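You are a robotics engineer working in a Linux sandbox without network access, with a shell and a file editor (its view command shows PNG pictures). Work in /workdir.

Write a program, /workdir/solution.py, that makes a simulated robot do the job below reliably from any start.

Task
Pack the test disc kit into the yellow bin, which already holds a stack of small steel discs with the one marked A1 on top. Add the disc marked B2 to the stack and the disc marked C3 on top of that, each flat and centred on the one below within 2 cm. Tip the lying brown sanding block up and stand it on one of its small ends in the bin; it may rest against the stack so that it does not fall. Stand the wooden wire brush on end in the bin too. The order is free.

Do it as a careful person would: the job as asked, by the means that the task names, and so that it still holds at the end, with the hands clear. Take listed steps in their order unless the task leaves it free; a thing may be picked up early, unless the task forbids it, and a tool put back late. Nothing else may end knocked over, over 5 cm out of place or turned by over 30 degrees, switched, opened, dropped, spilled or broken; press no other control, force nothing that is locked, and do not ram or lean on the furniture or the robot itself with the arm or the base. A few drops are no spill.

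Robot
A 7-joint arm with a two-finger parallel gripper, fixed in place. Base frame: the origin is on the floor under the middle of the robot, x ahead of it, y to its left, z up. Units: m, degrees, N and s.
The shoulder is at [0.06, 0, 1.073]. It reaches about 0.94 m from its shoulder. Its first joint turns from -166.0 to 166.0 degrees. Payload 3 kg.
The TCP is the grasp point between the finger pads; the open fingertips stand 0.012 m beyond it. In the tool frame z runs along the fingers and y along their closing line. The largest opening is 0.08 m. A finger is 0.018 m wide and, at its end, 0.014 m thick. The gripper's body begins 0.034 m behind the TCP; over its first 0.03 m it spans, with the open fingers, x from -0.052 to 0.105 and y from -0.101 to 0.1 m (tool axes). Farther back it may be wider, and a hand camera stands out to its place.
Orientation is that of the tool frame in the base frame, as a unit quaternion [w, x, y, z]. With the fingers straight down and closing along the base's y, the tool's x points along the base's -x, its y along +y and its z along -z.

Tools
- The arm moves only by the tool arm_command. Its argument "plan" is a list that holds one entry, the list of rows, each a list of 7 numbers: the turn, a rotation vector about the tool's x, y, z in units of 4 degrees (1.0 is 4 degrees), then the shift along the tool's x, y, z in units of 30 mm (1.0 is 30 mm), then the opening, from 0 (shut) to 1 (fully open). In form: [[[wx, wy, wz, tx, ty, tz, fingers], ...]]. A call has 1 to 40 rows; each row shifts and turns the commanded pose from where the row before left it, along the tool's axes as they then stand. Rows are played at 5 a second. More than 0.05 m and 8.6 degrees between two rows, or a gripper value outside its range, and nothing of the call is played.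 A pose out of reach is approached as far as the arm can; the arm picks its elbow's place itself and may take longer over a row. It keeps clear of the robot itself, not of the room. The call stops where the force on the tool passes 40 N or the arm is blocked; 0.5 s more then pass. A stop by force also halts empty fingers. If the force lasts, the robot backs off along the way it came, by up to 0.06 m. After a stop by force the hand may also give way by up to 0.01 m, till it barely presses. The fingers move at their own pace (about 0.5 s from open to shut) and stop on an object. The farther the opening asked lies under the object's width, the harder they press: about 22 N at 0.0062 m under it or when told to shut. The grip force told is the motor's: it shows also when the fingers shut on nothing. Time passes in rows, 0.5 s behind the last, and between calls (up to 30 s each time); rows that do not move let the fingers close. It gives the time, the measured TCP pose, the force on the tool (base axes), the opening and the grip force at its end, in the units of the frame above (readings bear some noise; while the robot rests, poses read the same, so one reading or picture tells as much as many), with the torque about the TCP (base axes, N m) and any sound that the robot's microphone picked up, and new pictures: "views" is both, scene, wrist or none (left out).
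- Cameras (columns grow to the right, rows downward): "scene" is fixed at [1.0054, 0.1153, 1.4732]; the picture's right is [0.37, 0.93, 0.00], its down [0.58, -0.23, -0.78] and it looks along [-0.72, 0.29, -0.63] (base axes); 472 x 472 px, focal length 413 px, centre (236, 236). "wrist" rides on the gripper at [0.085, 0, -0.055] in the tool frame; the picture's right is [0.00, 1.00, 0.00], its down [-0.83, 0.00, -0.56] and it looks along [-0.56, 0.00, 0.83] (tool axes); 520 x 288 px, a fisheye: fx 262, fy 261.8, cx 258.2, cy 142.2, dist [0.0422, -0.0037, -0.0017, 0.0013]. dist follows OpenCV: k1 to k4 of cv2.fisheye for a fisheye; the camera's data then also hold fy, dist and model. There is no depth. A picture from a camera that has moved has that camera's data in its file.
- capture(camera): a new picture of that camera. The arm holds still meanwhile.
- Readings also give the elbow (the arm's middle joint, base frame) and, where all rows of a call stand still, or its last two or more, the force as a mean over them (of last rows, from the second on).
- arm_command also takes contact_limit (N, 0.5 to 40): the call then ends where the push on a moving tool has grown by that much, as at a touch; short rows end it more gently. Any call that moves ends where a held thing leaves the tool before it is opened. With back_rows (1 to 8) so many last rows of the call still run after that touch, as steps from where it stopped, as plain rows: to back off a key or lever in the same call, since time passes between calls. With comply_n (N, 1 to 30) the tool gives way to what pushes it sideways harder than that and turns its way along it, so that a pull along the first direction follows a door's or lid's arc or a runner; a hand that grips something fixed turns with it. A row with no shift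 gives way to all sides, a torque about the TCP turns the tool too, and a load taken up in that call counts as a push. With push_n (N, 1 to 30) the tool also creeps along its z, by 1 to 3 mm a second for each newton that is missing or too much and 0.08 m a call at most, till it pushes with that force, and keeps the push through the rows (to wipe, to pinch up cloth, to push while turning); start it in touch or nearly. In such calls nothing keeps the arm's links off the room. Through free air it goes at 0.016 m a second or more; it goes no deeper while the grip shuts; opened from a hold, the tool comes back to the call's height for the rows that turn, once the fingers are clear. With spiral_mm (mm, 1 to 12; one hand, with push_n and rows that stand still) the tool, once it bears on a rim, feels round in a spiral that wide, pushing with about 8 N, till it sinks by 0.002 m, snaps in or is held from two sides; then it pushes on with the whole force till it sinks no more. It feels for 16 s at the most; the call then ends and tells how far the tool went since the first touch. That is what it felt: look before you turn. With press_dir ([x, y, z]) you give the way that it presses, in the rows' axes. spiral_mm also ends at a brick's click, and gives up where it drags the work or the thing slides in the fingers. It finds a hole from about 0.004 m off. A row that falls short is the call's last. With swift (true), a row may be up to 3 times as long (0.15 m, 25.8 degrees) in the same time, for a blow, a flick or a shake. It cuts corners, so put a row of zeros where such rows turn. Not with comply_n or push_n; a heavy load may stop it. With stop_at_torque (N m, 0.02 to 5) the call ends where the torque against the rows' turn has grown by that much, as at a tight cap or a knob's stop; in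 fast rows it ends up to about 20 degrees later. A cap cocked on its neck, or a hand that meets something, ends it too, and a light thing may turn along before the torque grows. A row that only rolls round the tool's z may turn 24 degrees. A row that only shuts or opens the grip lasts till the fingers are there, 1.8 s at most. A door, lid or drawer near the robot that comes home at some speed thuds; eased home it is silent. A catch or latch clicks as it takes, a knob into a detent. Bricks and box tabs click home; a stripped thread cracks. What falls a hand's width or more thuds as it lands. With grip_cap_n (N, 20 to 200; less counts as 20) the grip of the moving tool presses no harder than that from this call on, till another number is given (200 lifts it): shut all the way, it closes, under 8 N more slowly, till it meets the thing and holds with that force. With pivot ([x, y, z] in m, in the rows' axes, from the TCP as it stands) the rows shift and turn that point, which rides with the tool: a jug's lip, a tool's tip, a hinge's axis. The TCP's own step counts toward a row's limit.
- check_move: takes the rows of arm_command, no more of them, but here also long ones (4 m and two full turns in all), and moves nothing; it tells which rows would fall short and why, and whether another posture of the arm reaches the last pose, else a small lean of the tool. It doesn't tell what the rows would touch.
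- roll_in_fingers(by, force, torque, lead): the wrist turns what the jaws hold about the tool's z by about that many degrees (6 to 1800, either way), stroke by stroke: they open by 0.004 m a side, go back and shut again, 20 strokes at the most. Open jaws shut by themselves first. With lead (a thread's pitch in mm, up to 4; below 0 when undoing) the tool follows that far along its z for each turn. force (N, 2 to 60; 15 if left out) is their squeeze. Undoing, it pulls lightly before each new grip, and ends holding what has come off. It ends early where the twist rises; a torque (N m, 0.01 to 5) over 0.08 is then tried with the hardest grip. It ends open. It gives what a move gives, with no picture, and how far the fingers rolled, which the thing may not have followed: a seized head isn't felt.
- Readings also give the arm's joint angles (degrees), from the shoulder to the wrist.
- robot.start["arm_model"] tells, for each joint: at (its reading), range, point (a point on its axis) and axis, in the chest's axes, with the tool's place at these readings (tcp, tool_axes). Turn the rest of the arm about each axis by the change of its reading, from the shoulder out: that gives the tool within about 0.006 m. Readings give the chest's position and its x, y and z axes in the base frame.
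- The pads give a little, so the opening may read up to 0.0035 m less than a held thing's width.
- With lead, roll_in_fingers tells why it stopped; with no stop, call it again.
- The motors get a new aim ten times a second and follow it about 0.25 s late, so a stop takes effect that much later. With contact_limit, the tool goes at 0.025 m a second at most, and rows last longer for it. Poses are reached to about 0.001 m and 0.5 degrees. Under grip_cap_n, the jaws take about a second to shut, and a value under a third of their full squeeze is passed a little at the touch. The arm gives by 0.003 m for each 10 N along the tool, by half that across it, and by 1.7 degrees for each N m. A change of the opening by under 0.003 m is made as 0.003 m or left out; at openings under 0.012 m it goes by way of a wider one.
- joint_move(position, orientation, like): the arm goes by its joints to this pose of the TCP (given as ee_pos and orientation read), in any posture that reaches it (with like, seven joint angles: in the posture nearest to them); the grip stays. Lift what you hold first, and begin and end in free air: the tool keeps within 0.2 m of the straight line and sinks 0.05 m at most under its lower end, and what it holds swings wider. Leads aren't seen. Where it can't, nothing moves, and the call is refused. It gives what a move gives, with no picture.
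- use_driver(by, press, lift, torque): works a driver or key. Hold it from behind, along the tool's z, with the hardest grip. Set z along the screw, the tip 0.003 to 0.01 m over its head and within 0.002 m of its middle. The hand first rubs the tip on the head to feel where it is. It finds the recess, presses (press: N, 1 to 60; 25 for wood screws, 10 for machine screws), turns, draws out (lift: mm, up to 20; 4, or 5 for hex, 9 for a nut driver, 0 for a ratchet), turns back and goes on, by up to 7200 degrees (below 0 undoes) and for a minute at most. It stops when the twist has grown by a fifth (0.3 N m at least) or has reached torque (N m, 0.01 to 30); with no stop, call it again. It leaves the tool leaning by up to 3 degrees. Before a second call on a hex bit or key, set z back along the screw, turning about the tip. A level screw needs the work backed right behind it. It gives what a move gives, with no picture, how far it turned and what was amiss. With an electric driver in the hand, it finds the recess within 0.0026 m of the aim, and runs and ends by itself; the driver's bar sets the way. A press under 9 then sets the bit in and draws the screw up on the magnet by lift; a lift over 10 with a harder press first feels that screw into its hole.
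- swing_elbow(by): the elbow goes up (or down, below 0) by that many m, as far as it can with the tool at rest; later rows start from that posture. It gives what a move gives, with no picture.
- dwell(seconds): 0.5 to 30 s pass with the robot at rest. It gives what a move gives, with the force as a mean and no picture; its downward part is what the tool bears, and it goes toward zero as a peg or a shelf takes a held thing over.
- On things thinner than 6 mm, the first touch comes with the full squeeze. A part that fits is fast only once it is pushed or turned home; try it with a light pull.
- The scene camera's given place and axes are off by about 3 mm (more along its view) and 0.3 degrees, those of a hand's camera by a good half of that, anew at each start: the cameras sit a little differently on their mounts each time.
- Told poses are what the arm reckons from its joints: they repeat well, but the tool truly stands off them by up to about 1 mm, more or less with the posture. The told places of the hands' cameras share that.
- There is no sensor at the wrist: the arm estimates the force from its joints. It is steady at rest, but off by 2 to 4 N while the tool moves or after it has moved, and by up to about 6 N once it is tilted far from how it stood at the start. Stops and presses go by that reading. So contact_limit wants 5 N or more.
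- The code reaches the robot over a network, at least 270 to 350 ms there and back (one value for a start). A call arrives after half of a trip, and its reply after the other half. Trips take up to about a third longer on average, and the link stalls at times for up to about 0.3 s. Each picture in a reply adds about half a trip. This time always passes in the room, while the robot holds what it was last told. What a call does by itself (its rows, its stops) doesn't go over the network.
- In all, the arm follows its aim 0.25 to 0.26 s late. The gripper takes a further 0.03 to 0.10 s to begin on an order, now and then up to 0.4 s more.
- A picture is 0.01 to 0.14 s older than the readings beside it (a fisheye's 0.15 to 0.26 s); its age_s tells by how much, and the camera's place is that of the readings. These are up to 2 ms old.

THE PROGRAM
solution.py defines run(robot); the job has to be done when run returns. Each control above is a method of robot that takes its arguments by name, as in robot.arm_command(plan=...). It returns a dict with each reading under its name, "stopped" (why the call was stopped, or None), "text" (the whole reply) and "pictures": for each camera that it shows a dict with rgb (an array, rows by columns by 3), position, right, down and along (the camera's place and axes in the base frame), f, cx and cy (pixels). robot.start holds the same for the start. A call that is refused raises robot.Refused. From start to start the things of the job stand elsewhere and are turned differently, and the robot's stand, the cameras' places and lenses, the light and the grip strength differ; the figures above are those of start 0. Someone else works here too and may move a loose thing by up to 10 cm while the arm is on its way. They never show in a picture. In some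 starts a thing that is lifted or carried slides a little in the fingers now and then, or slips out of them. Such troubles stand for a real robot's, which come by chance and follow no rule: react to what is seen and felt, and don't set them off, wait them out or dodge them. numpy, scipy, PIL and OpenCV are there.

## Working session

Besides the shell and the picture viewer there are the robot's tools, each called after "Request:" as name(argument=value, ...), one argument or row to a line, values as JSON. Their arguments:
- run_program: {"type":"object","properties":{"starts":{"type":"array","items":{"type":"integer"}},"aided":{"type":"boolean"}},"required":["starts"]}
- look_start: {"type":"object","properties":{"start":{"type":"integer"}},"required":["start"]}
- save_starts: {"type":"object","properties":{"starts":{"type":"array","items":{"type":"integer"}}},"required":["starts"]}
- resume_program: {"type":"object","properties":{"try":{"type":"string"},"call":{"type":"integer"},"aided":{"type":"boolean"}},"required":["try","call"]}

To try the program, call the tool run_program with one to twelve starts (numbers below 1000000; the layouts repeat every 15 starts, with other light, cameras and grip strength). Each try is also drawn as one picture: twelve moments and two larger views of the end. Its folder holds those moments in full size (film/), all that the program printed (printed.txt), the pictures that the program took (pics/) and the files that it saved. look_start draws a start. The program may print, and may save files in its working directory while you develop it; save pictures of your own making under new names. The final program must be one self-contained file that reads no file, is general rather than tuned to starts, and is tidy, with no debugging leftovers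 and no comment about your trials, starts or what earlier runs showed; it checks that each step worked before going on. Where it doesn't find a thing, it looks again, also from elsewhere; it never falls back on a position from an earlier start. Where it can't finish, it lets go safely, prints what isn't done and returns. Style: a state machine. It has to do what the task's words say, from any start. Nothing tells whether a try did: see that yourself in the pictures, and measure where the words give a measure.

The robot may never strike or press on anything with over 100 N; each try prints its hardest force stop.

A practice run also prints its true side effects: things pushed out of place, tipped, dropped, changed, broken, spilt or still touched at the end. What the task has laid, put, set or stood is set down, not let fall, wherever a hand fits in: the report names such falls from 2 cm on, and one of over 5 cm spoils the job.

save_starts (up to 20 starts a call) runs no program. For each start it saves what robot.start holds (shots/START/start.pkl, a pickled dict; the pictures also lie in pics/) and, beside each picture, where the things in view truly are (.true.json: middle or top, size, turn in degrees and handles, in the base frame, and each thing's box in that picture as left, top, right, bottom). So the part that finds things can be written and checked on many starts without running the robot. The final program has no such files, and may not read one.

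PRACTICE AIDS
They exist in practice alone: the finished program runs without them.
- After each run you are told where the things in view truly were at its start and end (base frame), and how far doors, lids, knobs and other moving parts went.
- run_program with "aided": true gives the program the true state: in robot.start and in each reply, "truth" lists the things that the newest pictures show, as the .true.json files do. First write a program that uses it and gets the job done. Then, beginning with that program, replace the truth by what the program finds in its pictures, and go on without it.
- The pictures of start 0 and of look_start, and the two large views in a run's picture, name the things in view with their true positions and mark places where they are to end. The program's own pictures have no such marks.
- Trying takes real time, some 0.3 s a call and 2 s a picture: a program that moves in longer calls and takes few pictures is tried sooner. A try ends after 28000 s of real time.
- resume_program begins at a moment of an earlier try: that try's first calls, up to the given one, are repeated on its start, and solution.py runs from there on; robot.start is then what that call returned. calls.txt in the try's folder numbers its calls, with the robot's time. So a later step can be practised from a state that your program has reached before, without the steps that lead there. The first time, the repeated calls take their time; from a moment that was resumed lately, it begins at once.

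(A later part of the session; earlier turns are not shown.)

View /workdir/runs/018_start0/film.png

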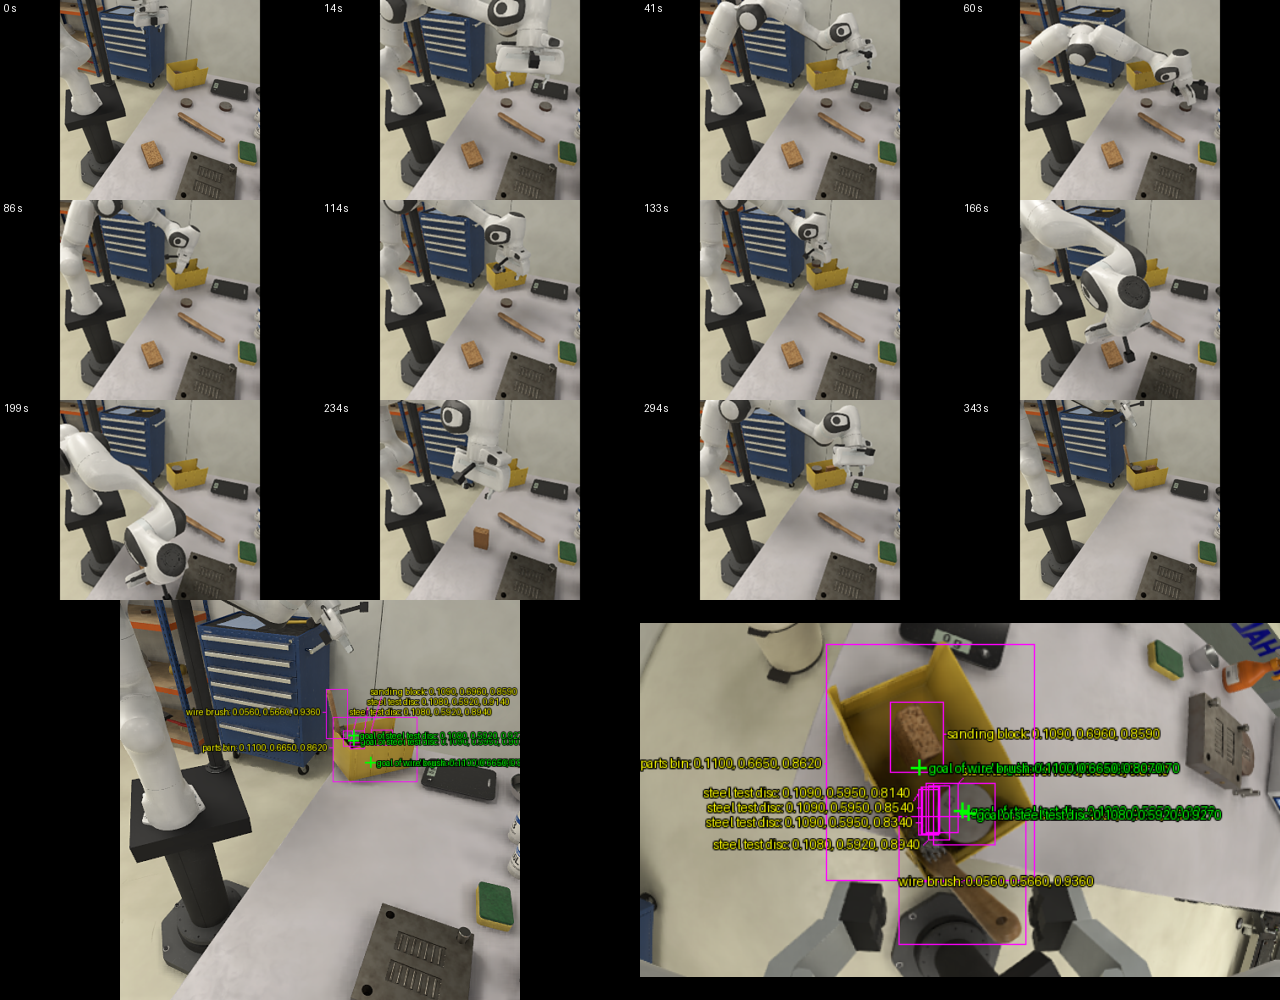

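```bash
cd /workdir && cat src/10_geometry.py src/15_shapes.py src/20_vision.py
```

```text
"""Packs the test disc kit into the yellow bin.

Discs B2 and C3 go on the stack.  The sanding block is tipped up on the table, taken again from
above and stood in the bin.  The wire brush is taken by the end of its handle, so that it swings
head down, and is stood in a back corner, where the stack and two walls keep it from falling.

Poses are pairs (position, rotation matrix) in the base frame; lengths in m, angles in degrees.
"""
from collections import Counter, namedtuple
from enum import Enum, auto
from itertools import product

import cv2
import numpy as np
from scipy import ndimage
from scipy.spatial import ConvexHull
from scipy.spatial.transform import Rotation

# ---------------------------------------------------------------------------- geometry

X, Y, Z = np.eye(3)
DOWN = np.diag([-1.0, 1.0, -1.0])


def unit(v):
    return v / (np.linalg.norm(v, axis=-1, keepdims=True) + 1e-12)


def turn(axis, degrees):
    return Rotation.from_rotvec(unit(np.asarray(axis, float)) * np.radians(degrees)).as_matrix()


def rotation_vector(matrix):
    return np.degrees(Rotation.from_matrix(matrix).as_rotvec())


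def heading(v):
    return np.degrees(np.arctan2(v[1], v[0]))


def level(v):
    return np.asarray(v, float) * [1, 1, 0]


def angle_between(a, b):
    return np.degrees(np.arccos(np.clip(unit(a) @ unit(b), -1, 1)))


def ramp(value, zero, one):
    return np.clip((value - zero) / (one - zero), 0, 1)


class Pose(namedtuple("Pose", "p R")):
    def __matmul__(self, other):
        return Pose(self.p + self.R @ other.p, self.R @ other.R)

    def inverse(self):
        return Pose(-self.R.T @ self.p, self.R.T)

    def apply(self, points):
        return np.asarray(points, float) @ self.R.T + self.p

    def shifted(self, by):
        return Pose(self.p + by, self.R)

    def at_height(self, z):
        return Pose(level(self.p) + z * Z, self.R)

    def turned(self, rotation, about=None):
        about = self.p if about is None else about
        return Pose(about + rotation @ (self.p - about), rotation @ self.R)

    def towards(self, other, share):
        rest = rotation_vector(other.R @ self.R.T)
        return Pose(self.p + share * (other.p - self.p), turn(rest, share * np.linalg.norm(rest)) @ self.R)

    def gap(self, other):
        return np.linalg.norm(other.p - self.p), np.linalg.norm(rotation_vector(other.R @ self.R.T))


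def steps_between(a, b, length, angle):
    """The poses from just after a up to b, at most so far apart."""
    distance, degrees = a.gap(b)
    count = int(max(1, np.ceil(distance / length), np.ceil(degrees / angle)))
    return [a.towards(b, (k + 1) / count) for k in range(count)]


def box_corners(xs, ys, zs):
    return np.array(list(product(xs, ys, zs)), float)


def box_surface(xs, ys, zs, spacing=0.009):
    axes = [np.linspace(a, b, int(np.ceil(abs(b - a) / spacing)) + 1) for a, b in (xs, ys, zs)]
    points = box_corners(*axes)
    return points[np.any([np.isin(points[:, k], axes[k][[0, -1]]) for k in range(3)], axis=0)]


def ring(radius, z, count):
    a = np.arange(count) * 2 * np.pi / count
    return np.column_stack([radius * np.cos(a), radius * np.sin(a), np.full(count, z)])



# ---------------------------------------------------------------------------- shapes

TABLE = 0.80
DISC_RADIUS, DISC_HEIGHT = 0.034, 0.02
BLOCK_SIZE = np.array([0.11, 0.062, 0.03])
BIN_FLOOR, BIN_RIM, BIN_SIDE, BIN_BACK = 0.004, 0.125, 0.0705, 0.1145

# A shape stands out in one layer of a picture and is made of convex parts, given by their corners.
Shape = namedtuple("Shape", "name layer parts")


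def bar(*sections):
    """A part along x with bevelled edges, from its cross sections (x, half width, bottom, top)."""
    return np.array([(x, side * (half - inset), z) for x, half, low, high in sections for side in (-1, 1)
                     for inset, z in ((0.003, low), (0, low + 0.003), (0, high - 0.003), (0.003, high))])


DISC = Shape("disc", "bright", [np.vstack([ring(DISC_RADIUS, z, 40) for z in (-0.01, 0.01)])])
BLOCK = Shape("sanding block", "wood", [bar((-0.055, 0.031, -0.015, 0.015), (0.055, 0.031, -0.015, 0.015))])

# The brush has x toward its head and z out of its back.
BRUSH = Shape("wire brush", "wood", [bar(*[(x, half, 0.005, 0.02) for x, half in outline]) for outline in (
    [(-0.1345, 0.004), (-0.132, 0.0075), (-0.128, 0.0102), (-0.12, 0.0112), (-0.085, 0.0106), (-0.014, 0.0088)],
    [(-0.014, 0.0088), (0.005, 0.013), (0.016, 0.0145), (0.07, 0.0145), (0.12, 0.013), (0.127, 0.01), (0.132, 0.004)])])
BRISTLES = box_corners((0.016, 0.125), (-0.011, 0.011), (-0.02, 0.005))

# The bin has its origin on the table and y toward the high back wall, where the stack is.
BIN = Shape("bin", "yellow", [
    box_corners((-0.0735, 0.0735), (-0.115, 0.1175), (0, 0.065)),
    box_corners((-0.0735, 0.0735), (BIN_BACK, 0.1175), (0, BIN_RIM)),
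    box_corners((-0.0735, -BIN_SIDE), (-0.115, 0.1175), (0, BIN_RIM)),
    box_corners((BIN_SIDE, 0.0735), (-0.115, 0.1175), (0, BIN_RIM))])


def parts_at(shape, pose):
    return [pose.apply(part) for part in shape.parts]


def finger_parts(width):
    return [np.vstack([box_corners((-0.0105, 0.0105), (s * width / 2, s * (width / 2 + thick)), [z])
                       for z, thick in ((0.012, 0.014), (-0.025, 0.027), (-0.036, 0.027))]) for s in (-1, 1)]


# ---------------------------------------------------------------------------- seeing


class View:
    """One picture: its camera and the layers that are searched.  What is hidden reads as nan."""

    def __init__(self, picture, hidden=(), mount_error=np.zeros(3)):
        self.axes = Rotation.from_matrix([picture[k] for k in ("right", "down", "along")]).as_matrix()
        self.eye = picture["position"] + mount_error @ self.axes
        self.focal = np.array([picture["f"], picture.get("fy", picture["f"])])
        self.centre = np.array([picture["cx"], picture["cy"]]) - 0.5
        self.dist = picture["dist"] if picture.get("model") == "fisheye" else None

        rgb = cv2.GaussianBlur(np.asarray(picture["rgb"], np.float32), (0, 0), 0.7)
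        peak = rgb.max(2)
        grey = rgb[(np.ptp(rgb, axis=2) < 0.3 * peak) & (peak > 70) & (peak < 250)]
        rgb /= np.median(grey, axis=0) if len(grey) else 150
        red, green, blue = rgb.transpose(2, 0, 1)
        warmth = (red - blue) / (red + blue + 0.12)
        hue = (red - green) / np.maximum(red - blue, 0.01)
        bright, tint = np.log(blue + 0.15), np.ptp(rgb, axis=2) / (rgb.max(2) + 0.1)
        steep = np.hypot(*np.gradient(cv2.GaussianBlur(bright, (0, 0), 1.0)))
        busy = ndimage.binary_closing((steep > 0.018) | (blue < 0.45) | (tint > 0.22), np.ones((7, 7)), border_value=1)
        patches, _ = ndimage.label(~busy)
        self.layers = {
            "bright": bright,
            "tint": tint,
            "bare": (~busy & (np.bincount(patches.ravel())[patches] > 700)).astype(np.float32),
            "blue": ramp(warmth, -0.12, -0.24),
            "yellow": ramp(warmth, 0.1, 0.45) * ramp(hue, 0.42, 0.32) * ramp(hue, 0.0, 0.1),
            "wood": ramp(warmth, 0.04, 0.22) * ramp(hue, 0.29, 0.39) * ramp(hue, 0.8, 0.65) * ramp(red, 0.15, 0.35)}
        self.hide(hidden)

    def hide(self, parts):
        mask = np.zeros(self.layers["tint"].shape, np.uint8)
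        for part in parts:
            cv2.fillConvexPoly(mask, cv2.convexHull(self.pixels(part).round().astype(np.int32)), 1)
        for layer in self.layers.values():
            layer[cv2.dilate(mask, np.ones((7, 7))) > 0] = np.nan

    def pixels(self, points):
        seen = (points - self.eye) @ self.axes.T
        aside = np.hypot(seen[..., 0], seen[..., 1]) + 1e-9
        angle = np.minimum(np.arctan2(aside, seen[..., 2]), 1.5)
        radius = np.tan(angle) if self.dist is None else angle * np.polyval([*self.dist[::-1], 1], angle ** 2)
        return seen[..., :2] * (radius / aside)[..., None] * self.focal + self.centre

    def at_pixels(self, layer, pixels):
        return ndimage.map_coordinates(self.layers[layer], [pixels[..., 1], pixels[..., 0]], order=1, cval=np.nan)

    def at(self, layer, points):
        return self.at_pixels(layer, self.pixels(points))


def mean_of_seen(values, unseen=0.0):
    count = np.isfinite(values).sum(0)
    return np.where(count > 0, np.nansum(values, axis=0) / np.maximum(count, 1), unseen)


def level_grid(centre, half, spacing):
    steps = np.arange(-round(half / spacing), round(half / spacing) + 1) * spacing
    return centre + steps[:, None, None] * X + steps[None, :, None] * Y


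def silhouette(shape, eye):
    """Points on the shape's outline as seen from eye, and outward directions there (shape's frame)."""
    if shape is DISC:
        outward = ring(1, 0, 60)
        return DISC_RADIUS * outward + DISC_HEIGHT / 2 * Z, outward
    ahead = unit(np.vstack(shape.parts).mean(0) - eye)
    side = unit(np.cross(ahead, np.eye(3)[np.abs(ahead).argmin()]))
    across = np.column_stack([side, np.cross(ahead, side)])

    def flat(points):
        return (points - eye) @ across / np.maximum((points - eye) @ ahead, 0.01)[:, None]

    parts = shape.parts + [BRISTLES] * (shape is BRUSH and bool(eye[2] < 0))
    hulls = [ConvexHull(flat(part)) for part in parts]
    found = []
    for part, hull in zip(parts, hulls):
        corners = part[hull.vertices]
        sides = np.roll(corners, -1, axis=0) - corners
        lengths = np.linalg.norm(flat(corners + sides) - flat(corners), axis=1)
        ends = np.cumsum(lengths)
        along = np.arange(0.003, ends[-1], 0.008)
        k = np.searchsorted(ends, along)
        points = corners[k] + sides[k] * (1 - (ends[k] - along) / lengths[k])[:, None]
        outward = unit(np.cross(sides[k], points - eye))
        probe = flat(points + 0.0005 * outward)
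        covered = np.any([(probe @ h.equations[:, :2].T + h.equations[:, 2]).max(1) < 0 for h in hulls], axis=0)
        if part is BRISTLES:
            found.append((points[covered], -outward[covered]))
        else:
            found.append((points[~covered], outward[~covered]))
    return tuple(np.vstack(column) for column in zip(*found))


def edge_offsets(shape, pose, view, reach):
    """For the outline's points in view: where they are, their normals in the picture, how many
    pixels farther out the picture's edge lies, and how clear that edge is (0 to 1)."""
    eye = pose.inverse().apply(view.eye)
    points, outward = silhouette(shape, eye)
    pixels = view.pixels(pose.apply(points))
    along = np.cross(Z, outward) if shape is DISC else np.cross(points - eye, outward)
    normals = unit(view.pixels(pose.apply(points + 0.001 * unit(along))) - pixels)[:, ::-1] * [1, -1]
    normals *= np.sign(np.sum(normals * (view.pixels(pose.apply(points + 0.001 * outward)) - pixels), 1))[:, None]
    steps = np.arange(-reach - 2, reach + 2.1, 0.25)
    profile = view.at_pixels(shape.layer, pixels[:, None] + steps[:, None] * normals[:, None])
    seen = np.isfinite(profile[:, np.abs(steps) < 3]).all(1)
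    fall = np.nan_to_num(-ndimage.gaussian_filter1d(profile, 2.5, axis=1, order=1) * 4)
    if shape is DISC:
        flank_shows = np.sum(outward * unit(eye - points), axis=1) > 0.05
        fall = np.where(flank_shows[:, None], fall, np.abs(fall)) * 4
    best = (fall * np.exp(-0.5 * (steps / reach) ** 2)).argmax(1)
    clarity = ramp(fall[np.arange(len(best)), best], 0.04, 0.16)
    return pose.apply(points)[seen], normals[seen], steps[best][seen], clarity[seen]


def agreement(shape, pose, view):
    """The share of the outline in view that lies on an edge; nan where little of it is in view."""
    points, _, offsets, clarity = edge_offsets(shape, pose, view, 3)
    if len(points) < 20:
        return np.nan
    slack = 1.5 + 0.002 * view.focal[0] / np.linalg.norm(points - view.eye, axis=1)
    return np.mean(clarity * (np.abs(offsets) < slack))


def fits(shape, pose, views):
    return float(mean_of_seen(np.array([agreement(shape, pose, view) for view in views])))


def fit(shape, pose, views, play, axes=np.eye(3), reaches=(8, 5, 3, 3, 2, 2)):
    """Moves the shape till its outline lies on the edges in the views.  play tells how far it may
    be off along (m) and about (degrees) each of the axes."""
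    play = np.array(play, float) * np.repeat([1, np.pi / 180], 3)
    total = np.zeros(6)
    for reach in reaches:
        slopes, offsets, weights = [], [], []
        for view in views:
            points, normals, offset, clarity = edge_offsets(shape, pose, view, reach)
            moves = [*axes.T] + [np.cross(axis, points - pose.p) for axis in axes.T]
            shifts = [(view.pixels(points + 1e-4 * move) - view.pixels(points)) / 1e-4 for move in moves]
            slopes.append(np.column_stack([np.sum(shift * normals, axis=1) for shift in shifts]) * play)
            offsets.append(offset)
            weights.append(clarity)
        slopes, offsets, weights = map(np.concatenate, (slopes, offsets, weights))
        step = np.zeros(6)
        for spread in np.geomspace(reach, 1, 5):
            weighted = slopes.T * 0.1 * weights / (1 + ((offsets - slopes @ step) / spread) ** 2)
            step = np.linalg.solve(weighted @ slopes + np.eye(6), weighted @ offsets - total)
        total += step
        shift, spin = (step * play).reshape(2, 3) @ axes.T
        pose = pose.turned(Rotation.from_rotvec(spin).as_matrix()).shifted(shift)
    return pose


ON_A_LEVEL = (0.03, 0.03, 0, 0, 0, 20)


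def peaks(score, count, apart):
    tops = np.argwhere(score == ndimage.maximum_filter(score, apart))
    return [tuple(k) for k in tops[np.argsort(-score[tuple(tops.T)])[:count]]]


def find_discs(views, centre, half, top, count):
    """The likeliest places of a disc with its top face at that height: [(score, pose)]."""
    spacing = 0.0025
    grid, scores = level_grid(level(centre) + top * Z, half, spacing), []
    inner = np.linalg.norm(level_grid(np.zeros(3), 0.024, spacing), axis=2) < 0.024
    inner = (inner / inner.sum()).astype(np.float32)
    for view in views:
        bright = view.at("bright", grid)
        slope = np.nan_to_num(np.stack(np.gradient(bright), axis=2))
        steep = np.linalg.norm(slope, axis=2)
        slope *= (ramp(steep, 0.01, 0.06) / (steep + 1e-9))[..., None]
        score = np.zeros(bright.shape, np.float32)
        for dx, dy, _ in ring(1, 0, 32):
            edge = np.abs(slope @ [dx, dy]) - np.abs(slope @ [-dy, dx])
            score += np.roll(edge, np.round(-DISC_RADIUS / spacing * np.array([dx, dy])).astype(int), (0, 1)) / 32
        unlike = 0.5 * ramp(steep, 0.03, 0.1) + ramp(np.nan_to_num(view.at("tint", grid)), 0.25, 0.6)
        scores.append(np.where(np.isnan(bright), np.nan, score - cv2.filter2D(unlike, -1, inner)))
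    score = mean_of_seen(np.array(scores), -1)
    return [(score[k], Pose(grid[k] - DISC_HEIGHT / 2 * Z, np.eye(3))) for k in peaks(score, count, 21)]


def find_shape(shape, rest, views, centre, half):
    """The likeliest poses of a shape whose height and tilt are those of rest: [(score, pose)]."""
    if shape is DISC:
        return find_discs(views, centre, half, rest.p[2] + DISC_HEIGHT / 2, 4)
    spacing = 0.003
    parts = [part @ rest.R.T for part in shape.parts]
    radius = max(np.linalg.norm(level(part), axis=1).max() for part in parts) + 0.025
    middle = round(radius / spacing)
    grid = level_grid(level(centre) + (rest.p[2] + np.vstack(parts)[:, 2].max() - 0.004) * Z, half + radius, spacing)
    layer = mean_of_seen(np.array([view.at(shape.layer, grid) for view in views]), 0.2).astype(np.float32)
    best = (-np.inf, None)
    for yaw in range(0, 360, 5):
        inside = np.zeros((2 * middle + 1,) * 2, np.uint8)
        for part in parts:
            corners = ((part @ turn(Z, yaw).T)[:, 1::-1] / spacing + middle) * 8
            cv2.fillConvexPoly(inside, cv2.convexHull(corners.round().astype(np.int32)), 1, shift=3)
        gap = cv2.distanceTransform(1 - inside, cv2.DIST_L2, 3)
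        around = (gap > 0) & (gap < 6)
        kernel = (inside / inside.sum() - around / around.sum()).astype(np.float32)
        score = cv2.matchTemplate(layer, kernel, cv2.TM_CCORR)
        i, j = np.unravel_index(score.argmax(), score.shape)
        if score[i, j] > best[0]:
            best = score[i, j], Pose(level(grid[i + middle, j + middle]) + rest.p[2] * Z, turn(Z, yaw) @ rest.R)
    return [best]


def find_swing(hangs, view):
    """Of these poses of the held brush, the one with wood and wires where the picture has them."""
    wood = box_corners(np.linspace(-0.1, 0.012, 20), (-0.004, 0, 0.004), [0.005])
    wires = box_corners([0.016], (-0.006, 0, 0.006), np.linspace(0.002, -0.02, 8))
    return max(hangs, key=lambda pose: mean_of_seen(view.at("wood", pose.apply(wood)))
               - 0.4 * mean_of_seen(view.at("wood", pose.apply(wires)), 1))


def locate(shape, rests, views, centre, half=0.13):
    """The poses near centre at which the shape's outline fits the views, the best first."""
    poses = [pose for rest in rests for score, pose in find_shape(shape, rest, views, centre, half) if score > 0.3]
    if shape is BIN or shape is BRUSH:
        poses += [pose.turned(turn(Z, 180)) for pose in poses]
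    poses = [fit(shape, pose, views, ON_A_LEVEL) for pose in poses]
    scores = np.array([fits(shape, pose, views) for pose in poses])
    return [poses[k] for k in np.argsort(-scores) if scores[k] > 0.72]
```

```bash
cd /workdir && cat src/30_arm.py src/40_plan.py
```

```text
# ---------------------------------------------------------------------------- the arm

FULL_OPENING = 0.08
CAMERA_AT = np.array([0.085, 0.0, -0.055])
STRAIN_LIMIT = 1.0


class Kinematics:
    """The arm's model, for many postures at once (angles in radians)."""

    def __init__(self, start):
        model, axes = start["arm_model"], np.array(start["chest axes"])
        chest = np.array(start["chest position"])
        self.zero = np.radians(model["at"])
        self.low, self.high = np.radians(model["range"]).T
        self.points = np.array(model["point"]) @ axes + chest
        self.axes = unit(np.array(model["axis"]) @ axes)
        self.tool = Pose(np.array(model["tcp"]) @ axes + chest, (np.array(model["tool_axes"]) @ axes).T)
        self.shoulder = self.points[1]

    def forward(self, q):
        """Tool positions and rotations, and each joint's axis and a point on it."""
        rotation, shift = np.tile(np.eye(3), (len(q), 1, 1)), np.zeros((len(q), 3))
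        axes, points = np.empty((2, len(q), 7, 3))
        for k, (axis, point) in enumerate(zip(self.axes, self.points)):
            axes[:, k], points[:, k] = rotation @ axis, rotation @ point + shift
            angle, cross = (q[:, k] - self.zero[k])[:, None, None], np.cross(np.eye(3), axis)
            rotation = rotation @ (np.eye(3) + np.sin(angle) * cross + (1 - np.cos(angle)) * (cross @ cross))
            shift = points[:, k] - rotation @ point
        return rotation @ self.tool.p + shift, rotation @ self.tool.R, axes, points

    def excursion(self, q):
        return (2 * q - self.low - self.high) / (self.high - self.low)

    def follow(self, poses, q, rounds=30):
        """Postures for the poses, each sought from its q, and their strain (below 1 is usable)."""
        p, R, q = np.array([a.p for a in poses]), np.array([a.R for a in poses]), np.array(q)
        for k in range(rounds):
            now, frame, axes, points = self.forward(q)
            miss = np.hstack([p - now, 0.3 * Rotation.from_matrix(R @ frame.swapaxes(1, 2)).as_rotvec()])
            Jt = np.concatenate([np.cross(axes, now[:, None] - points), 0.3 * axes], axis=2)
            J = Jt.swapaxes(1, 2)
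            ease = -0.25 * self.excursion(q) ** 5
            ease[:, 2] -= 0.15 * q[:, 2]
            ease = ease[..., None] * (k < rounds - 6)
            step = (ease + Jt @ np.linalg.solve(J @ Jt + 2e-4 * np.eye(6), miss[..., None] - J @ ease))[..., 0]
            q = np.clip(q + step / np.maximum(1, np.abs(step).max(1, keepdims=True) / 0.4), self.low, self.high)
            q[:, 3] = np.maximum(q[:, 3], np.radians(30))
        degrees = np.degrees(q)
        worst = np.max([(np.abs(self.excursion(q)).max(1) / 0.96) ** 8,
                        np.exp((38 - degrees[:, 3]) / 12),
                        np.exp((12 - degrees[:, 5]) / 10),
                        (degrees[:, 2] / 70) ** 2], axis=0)
        return q, worst + 500 * np.linalg.norm(miss, axis=1)

    def solve(self, poses):
        """The easiest elbow-up posture for each pose, and its strain."""
        wrists = list(product((-70, 70), (-160, -45, 70)))
        seeds = np.radians([[heading(a.p - self.shoulder), 20, 0, 100, q5, 70, q7]
                            for a in poses for q5, q7 in wrists])
        q, strain = self.follow([a for a in poses for _ in wrists], seeds)
        best = strain.reshape(len(poses), -1).argmin(1) + len(wrists) * np.arange(len(poses))
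        return q[best], strain[best]


class Arm:
    """Moves the tool through poses and keeps the last readings."""

    def __init__(self, robot):
        self.robot, self.reading = robot, robot.start
        self.model = Kinematics(robot.start)
        self.opening = FULL_OPENING

    @property
    def pose(self):
        w, x, y, z = self.reading["orientation"]
        return Pose(np.array(self.reading["ee_pos"]), Rotation.from_quat([x, y, z, w]).as_matrix())

    @property
    def joints(self):
        return np.radians(self.reading["joint angles"])

    @property
    def width(self):
        return self.reading["gripper_width"]

    def rows(self, route, length, angle):
        rows, last = [], self.pose
        for goal in route:
            for pose in steps_between(last, goal, length, angle):
                step = last.inverse() @ pose
                rows.append([*rotation_vector(step.R) / 4, *step.p / 0.03, self.opening / FULL_OPENING])
                last = pose
        return np.array(rows).tolist()

    def can_follow(self, *route):
        try:
            return "would fall short" not in self.robot.check_move(plan=[self.rows(route, 0.15, 30)])
        except self.robot.Refused:
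            return False

    def move(self, *route, speed=0.15, **options):
        """Goes through the poses on straight lines; tells whether it got to the last."""
        rows = self.rows(route, speed / 5, 7)
        for k in range(0, len(rows), 40):
            self.reading = self.robot.arm_command(plan=[rows[k:k + 40]], **options)
            if self.reading["stopped"]:
                return False
        distance, degrees = self.pose.gap(route[-1])
        return distance < 0.006 and degrees < 2.5

    def jump(self, pose, posture):
        """Goes to the pose by the joints; only for free air, well above everything."""
        x, y, z, w = Rotation.from_matrix(pose.R).as_quat().tolist()
        try:
            self.reading = self.robot.joint_move(position=pose.p.tolist(), orientation=[w, x, y, z],
                                                 like=np.degrees(posture).tolist())
        except self.robot.Refused:
            return False
        return not self.reading["stopped"] and self.pose.gap(pose)[0] < 0.006

    def feel(self, *route, speed=0.025, limit=8):
        """A slow move that ends at the first touch."""
        return self.move(*route, speed=speed, contact_limit=limit)

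    def set_fingers(self, opening, rows=4, **options):
        self.opening = opening
        self.reading = self.robot.arm_command(plan=[[[0, 0, 0, 0, 0, 0, opening / FULL_OPENING]] * rows], **options)



# ---------------------------------------------------------------------------- planning

CLUTTER_TOP = TABLE + 0.05
JAR_TOP = TABLE + 0.115
CLEAR_OF_ALL = TABLE + 0.145
FREE_AIR = CLEAR_OF_ALL + 0.05
APPROACH = 0.06

HAND = np.vstack([box_surface((-0.021, 0.021), (-0.102, 0.102), (-0.06, -0.034)),
                  box_surface((-0.027, 0.027), (-0.102, 0.102), (-0.115, -0.06)),
                  box_surface((-0.052, -0.03), (-0.016, 0.016), (-0.086, -0.046)),
                  box_surface((0.075, 0.105), (-0.013, 0.013), (-0.085, -0.048)),
                  box_surface((-0.036, 0.036), (-0.088, -0.04), (-0.16, -0.115)),
                  *[ring(0.046, z, 32) for z in np.arange(-0.2, -0.105, 0.01)]])


def hand_points(opening):
    fingers = [box_surface((-0.0095, 0.0095), (s * opening / 2, s * (opening / 2 + thick)), zs, 0.007)
               for s in (-1, 1) for thick, zs in ((0.016, (0, 0.012)), (0.021, (-0.012, 0)), (0.027, (-0.034, -0.012)))]
    return np.vstack([HAND, *fingers])


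def box_distance(beyond):
    """Signed distance from a box, given how far the points lie beyond it along each axis."""
    return np.linalg.norm(np.maximum(beyond, 0), axis=-1) + np.minimum(beyond.max(-1), 0)


class Room:
    """What the hand keeps clear of: solids that are known well, and the clutter round one thing.

    Clutter is whatever is not bare table.  It is taken as low, but for the jars with blue lids."""

    SPACING, HALF = 0.004, 0.3

    def __init__(self, solids, views, shape, pose):
        self.solids = solids
        grid = level_grid(level(pose.p), self.HALF, self.SPACING)
        self.corner = grid[0, 0]
        low = ~np.any([view.at("bare", grid + (TABLE + 0.02) * Z) > 0.5 for view in views], axis=0)
        for part in parts_at(shape, pose):
            low &= depth_inside(part, grid) < -0.014
        jars = mean_of_seen(np.array([view.at("blue", grid + (JAR_TOP - 0.01) * Z) for view in views])) > 0.6
        low = ndimage.binary_closing(ndimage.binary_opening(low), iterations=3)
        jars = ndimage.binary_dilation(ndimage.binary_opening(jars), iterations=2)
        self.low, self.jars = self.distances(low), self.distances(jars)

    def distances(self, taken):
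        if not taken.any():
            return np.ones(taken.shape)
        return (ndimage.distance_transform_edt(~taken) - ndimage.distance_transform_edt(taken)) * self.SPACING

    def from_map(self, distances, top, points):
        cells = np.moveaxis(points - self.corner, -1, 0)[:2] / self.SPACING
        aside = ndimage.map_coordinates(distances, cells, order=1, cval=1.0)
        return box_distance(np.stack([aside, points[..., 2] - top], axis=-1))

    def from_clutter(self, points):
        return self.from_map(self.low, CLUTTER_TOP, points)

    def from_solids(self, points):
        nearest = self.from_map(self.jars, JAR_TOP, points)
        for shape, pose in self.solids:
            local = pose.inverse().apply(points)
            if shape is DISC:
                beyond = [np.linalg.norm(local[..., :2], axis=-1) - DISC_RADIUS, np.abs(local[..., 2]) - DISC_HEIGHT / 2]
                nearest = np.minimum(nearest, box_distance(np.stack(beyond, axis=-1)))
                continue
            for part in shape.parts:
                nearest = np.minimum(nearest, box_distance(np.maximum(part.min(0) - local, local - part.max(0))))
        return nearest

    def crowding(self, poses, points):
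        """Near 0 where the points are in the open at all the poses, over 1 where they may touch."""
        points = np.vstack([pose.apply(points) for pose in poses])
        points = points[points[:, 2] < max([JAR_TOP] + [np.vstack(parts_at(*s))[:, 2].max() for s in self.solids]) + 0.03]
        if not len(points):
            return 0.0
        solid, clutter = self.from_solids(points).min(), self.from_clutter(points).min()
        if solid < 0.003 or points[:, 2].min() < TABLE + 0.002:
            return np.inf
        return np.exp((0.003 - solid) / 0.008) + np.exp(-max(clutter, 0) / 0.008) + 100 * max(-clutter, 0)


def depth_inside(corners, points):
    """How far the points lie inside the outline that the corners have from above."""
    sides = ConvexHull(corners[:, :2]).equations
    return -(points[..., :2] @ sides[:, :2].T + sides[:, 2]).max(-1)


def backed_off(tool, by=APPROACH):
    return tool.shifted(-by * tool.R[:, 2])


def overhead(tool):
    return above(backed_off(tool), (), FREE_AIR)


def above(tool, load, lowest=CLEAR_OF_ALL):
    """The tool at this pose or straight above it, with all of the hand and its load that high."""
    points = tool.apply(np.vstack([HAND, *finger_parts(FULL_OPENING), *load]))
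    return tool.shifted(max(0, lowest - points[:, 2].min()) * Z)


# A grip is the tool's pose in the thing's frame, and the thing's pose in the tool's once lifted.
Grip = namedtuple("Grip", "tool held")
# A move takes a thing, by one of the grips on any of its like poses, to one of the goals (cost, pose).
Move = namedtuple("Move", "shape opening width grips likes goals")
Plan = namedtuple("Plan", "cost crowding thing grip posture")


def firm_grip(point, rotation):
    tool = Pose(np.array(point, float), rotation)
    return Grip(tool, tool.inverse())


def spun(pose, step):
    return [pose.turned(turn(Z, yaw)) for yaw in range(0, 360, step)]


def stack_move(disc, below):
    grips = [firm_grip((0, 0, 0.009), turn(Y, pitch) @ DOWN) for pitch in (0, -9, 9, -18, 18)]
    goals = [(0, goal) for goal in spun(below.shifted(DISC_HEIGHT * Z), 15)]
    return Move(DISC, FULL_OPENING, 2 * DISC_RADIUS, grips, spun(disc, 15), goals)


ON_END, ON_SIDE = turn(Y, -90), turn(X, 90)


def tip_move(block, spots):
    """The hand leans toward the end that comes up, and as far the other way after the quarter turn."""
    flat = abs(block.R[2, 2]) > 0.7
    width, height = BLOCK_SIZE[[1, 2] if flat else [2, 1]]
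    upright = np.eye(3) if flat else ON_SIDE.T
    grips = [firm_grip(upright @ [0.03, 0, height / 2 - 0.01], upright @ turn(Y, lean) @ turn(Z, side) @ DOWN)
             for lean, side in ((35, 0), (45, 0), (25, 180))]
    goals = [(cost, goal) for cost, spot in spots
             for goal in spun(Pose(level(spot) + (TABLE + BLOCK_SIZE[0] / 2) * Z, ON_END), 20)]
    return Move(BLOCK, min(FULL_OPENING, width + 0.025), width, grips, spun(block, 180), goals)


def free_spots(room, block, table):
    """Places near the block where it can stand: on the table, clear of things, away from the edge."""
    spots = level_grid(level(block.p) + (TABLE + 0.01) * Z, 0.12, 0.03).reshape(-1, 3)
    space = np.minimum(room.from_clutter(spots), room.from_solids(spots))
    inside, away = depth_inside(table, spots), np.linalg.norm(level(spots - block.p), axis=1)
    cost = ramp(space, 0.12, 0.04) + ramp(inside, 0.1, 0.02) + 2 * away
    usable = np.flatnonzero((away < 0.001) | ((space > 0.05) & (inside > 0.04)))
    return [(cost[k], spots[k]) for k in usable[np.argsort(cost[usable])[:8]]]


def drag_move(room, block, table):
    """Draws the lying block, with the fingertips on its top, to where the hand has room to tip it."""
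    tipping, body = tip_move(block, []), box_surface(*np.column_stack([-BLOCK_SIZE, BLOCK_SIZE]) * 0.45)
    hand, goals = hand_points(tipping.opening), []
    for shift, yaw in product([offset for radius in (0.04, 0.08, 0.12) for offset in ring(radius, 0, 12)], (0, -30, 30)):
        goal = block.turned(turn(Z, yaw)).shifted(shift)
        way = np.vstack([pose.apply(body) for pose in steps_between(block, goal, 0.02, 10)])
        if depth_inside(table, goal.p) > 0.035 and min(room.from_clutter(way).min(), room.from_solids(way).min()) > 0:
            crowding = min(room.crowding([like @ grip.tool], hand) for like in spun(goal, 180) for grip in tipping.grips)
            goals.append((3 * crowding + 4 * np.linalg.norm(shift) + abs(yaw) / 100, goal))
    tips = (block.p[2] - TABLE + 0.012) * Z
    grips = [firm_grip(block.R.T @ tips, block.R.T @ turn(Z, heading(block.R[:, 0]) + yaw) @ DOWN) for yaw in (-90, 90)]
    return Move(BLOCK, 0.055, 0, grips, [block], sorted(goals, key=lambda goal: goal[0])[:6])


def block_move(block, box):
    grips = [firm_grip((0.042, 0, 0), ON_END.T @ turn(X, pitch) @ turn(Z, 90) @ DOWN) for pitch in (0, -10, 10)]
    goal = box @ Pose(np.array([0, -0.03, BIN_FLOOR + BLOCK_SIZE[0] / 2]), ON_END)
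    return Move(BLOCK, 0.055, BLOCK_SIZE[2], grips, spun(block, 180), [(0, pose) for pose in spun(goal, 90)])


BRUSH_GRIP = np.array([-0.11, 0, 0.012])
BRUSH_FOOT = np.array([0.132, 0, 0.0125])
BRUSH_SAG = 37  # friction in the fingers stops the swinging brush about this far from the vertical
HEAD_DOWN = np.column_stack([-Z, -X, Y])
# Ways to stand the brush between the stack and the side wall: cost, turn, and the foot's x and y.
CORNER_STANDS = ((0, 0, 0.051, 0.09), (0.3, 12, 0.0485, 0.093), (0.6, -10, 0.052, 0.084))


def hanging(swing):
    """The brush in the tool's frame, swung that far from the line of the fingers."""
    rotation = turn(Y, -swing) @ np.column_stack([Z, Y, -X])
    return Pose(-rotation @ BRUSH_GRIP, rotation)


def brush_move(brush, box, stack):
    grips = [Grip(Pose(BRUSH_GRIP, turn(X, roll) @ turn(Y, pitch) @ DOWN), hanging(swing))
             for roll in (0, -15, 15) for pitch in (0, -15, 15) for swing in (12, 0, -12)]
    goals = []
    for side, (cost, yaw, x, y) in product((-1, 1), CORNER_STANDS):
        crowded = max(side * box.inverse().apply(disc.p)[0] for disc in stack)
        rotation = turn(Z, side * yaw) @ HEAD_DOWN
        foot = np.array([side * (x + crowded / 2), y, BIN_FLOOR])
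        goals.append((cost + 100 * crowded, box @ Pose(foot - rotation @ BRUSH_FOOT, rotation)))
    return Move(BRUSH, 0.05, 0.022, grips, [brush], goals)


def lift_route(shape, thing, grip, shoulder):
    """Most things go straight up.  The brush is raised about its head, which stays put while the
    handle turns in the fingers; in the air the hand then tilts on till it has the wanted swing."""
    tool = thing @ grip.tool
    if shape is not BRUSH:
        return [above(tool, parts_at(shape, grip.held))]
    along, hinge, head = thing.R[:, 0], tool.R[:, 1], thing.apply([0.125, 0, -0.02])
    arc = [Pose(tool.turned(turn(hinge, share * (90 - BRUSH_SAG)), head).p, tool.R) for share in (0.25, 0.5, 0.75, 1)]
    inward = level(shoulder - arc[-1].p)
    spare = max(0, np.linalg.norm(inward) - 0.6)
    high = arc[-1].at_height(CLEAR_OF_ALL + 0.25)
    sagging = turn(np.cross(Z, along), 90 - BRUSH_SAG) @ np.column_stack([along, np.cross(Z, along), Z])
    return [*arc, high.shifted(unit(inward) * spare / 2),
            Pose(high.p + unit(inward) * spare, sagging @ grip.held.R.T)]


def weigh(model, room, routes, opening):
    """For each route of tool poses, which begins with its lowest: its cost, how crowded it is, and
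    the posture at each of its poses."""
    hand = hand_points(opening)
    crowding = np.array([room.crowding([route[0], backed_off(route[0], APPROACH / 2), backed_off(route[0]), route[1]], hand)
                         for route in routes])
    cost, postures = np.full(len(routes), np.inf), np.zeros((len(routes), len(routes[0]), 7))
    free = np.flatnonzero(np.isfinite(crowding))
    if len(free):
        q, strain = model.solve([routes[k][0] for k in free])
        joints = model.forward(q)[3]
        forearm = joints[:, 5, None] + np.linspace(0, 0.6, 4)[:, None] * (joints[:, 3] - joints[:, 5])[:, None]
        strain[np.minimum(room.from_solids(forearm), forearm[..., 2] - CLUTTER_TOP).min(1) < 0.075] = np.inf
        postures[free, 0] = q
        for stage in range(1, len(routes[0])):
            q, later = model.follow([routes[k][stage] for k in free], q, rounds=16)
            postures[free, stage], strain = q, np.maximum(strain, later)
        lean = np.array([angle_between(routes[k][0].R[:, 2], -Z) for k in free])
        cost[free] = np.where(strain < STRAIN_LIMIT, crowding[free] + strain + lean / 100, np.inf)
    return cost, crowding, postures


def weigh_goals(model, room, move, held):
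    tools = [goal @ held.inverse() for _, goal in move.goals]
    cost, _, postures = weigh(model, room, [[tool, above(tool, parts_at(move.shape, held))] for tool in tools], move.opening)
    return cost + [extra for extra, _ in move.goals], postures[:, 1]


def travel(start, ends):
    return 0.15 * np.abs(ends - start).max(-1)


def make_plan(model, room, move, banned=()):
    """The easiest way to take the thing that also lets it be put down, or None."""
    picks = [(thing, grip) for thing in move.likes for grip in move.grips
             if not any((thing @ grip.tool).gap(tool)[0] < 0.01 and (thing @ grip.tool).gap(tool)[1] < 25 for tool in banned)]
    if not picks or not move.goals:
        return None
    routes = [[thing @ grip.tool, overhead(thing @ grip.tool), *lift_route(move.shape, thing, grip, model.shoulder)]
              for thing, grip in picks]
    cost, crowding, postures = weigh(model, room, routes, move.opening)
    best, goals = None, {}
    for k in np.argsort(cost)[:np.isfinite(cost).sum()]:
        if best and cost[k] > best.cost:
            break
        thing, grip = picks[k]
        key = grip.held.R.tobytes()
        if key not in goals:
            goals[key] = weigh_goals(model, room, move, grip.held)
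        total = cost[k] + np.min(goals[key][0] + travel(postures[k, -1], goals[key][1]))
        if total < (best.cost if best else np.inf):
            best = Plan(total, crowding[k], thing, grip, postures[k, 1])
    return best
```

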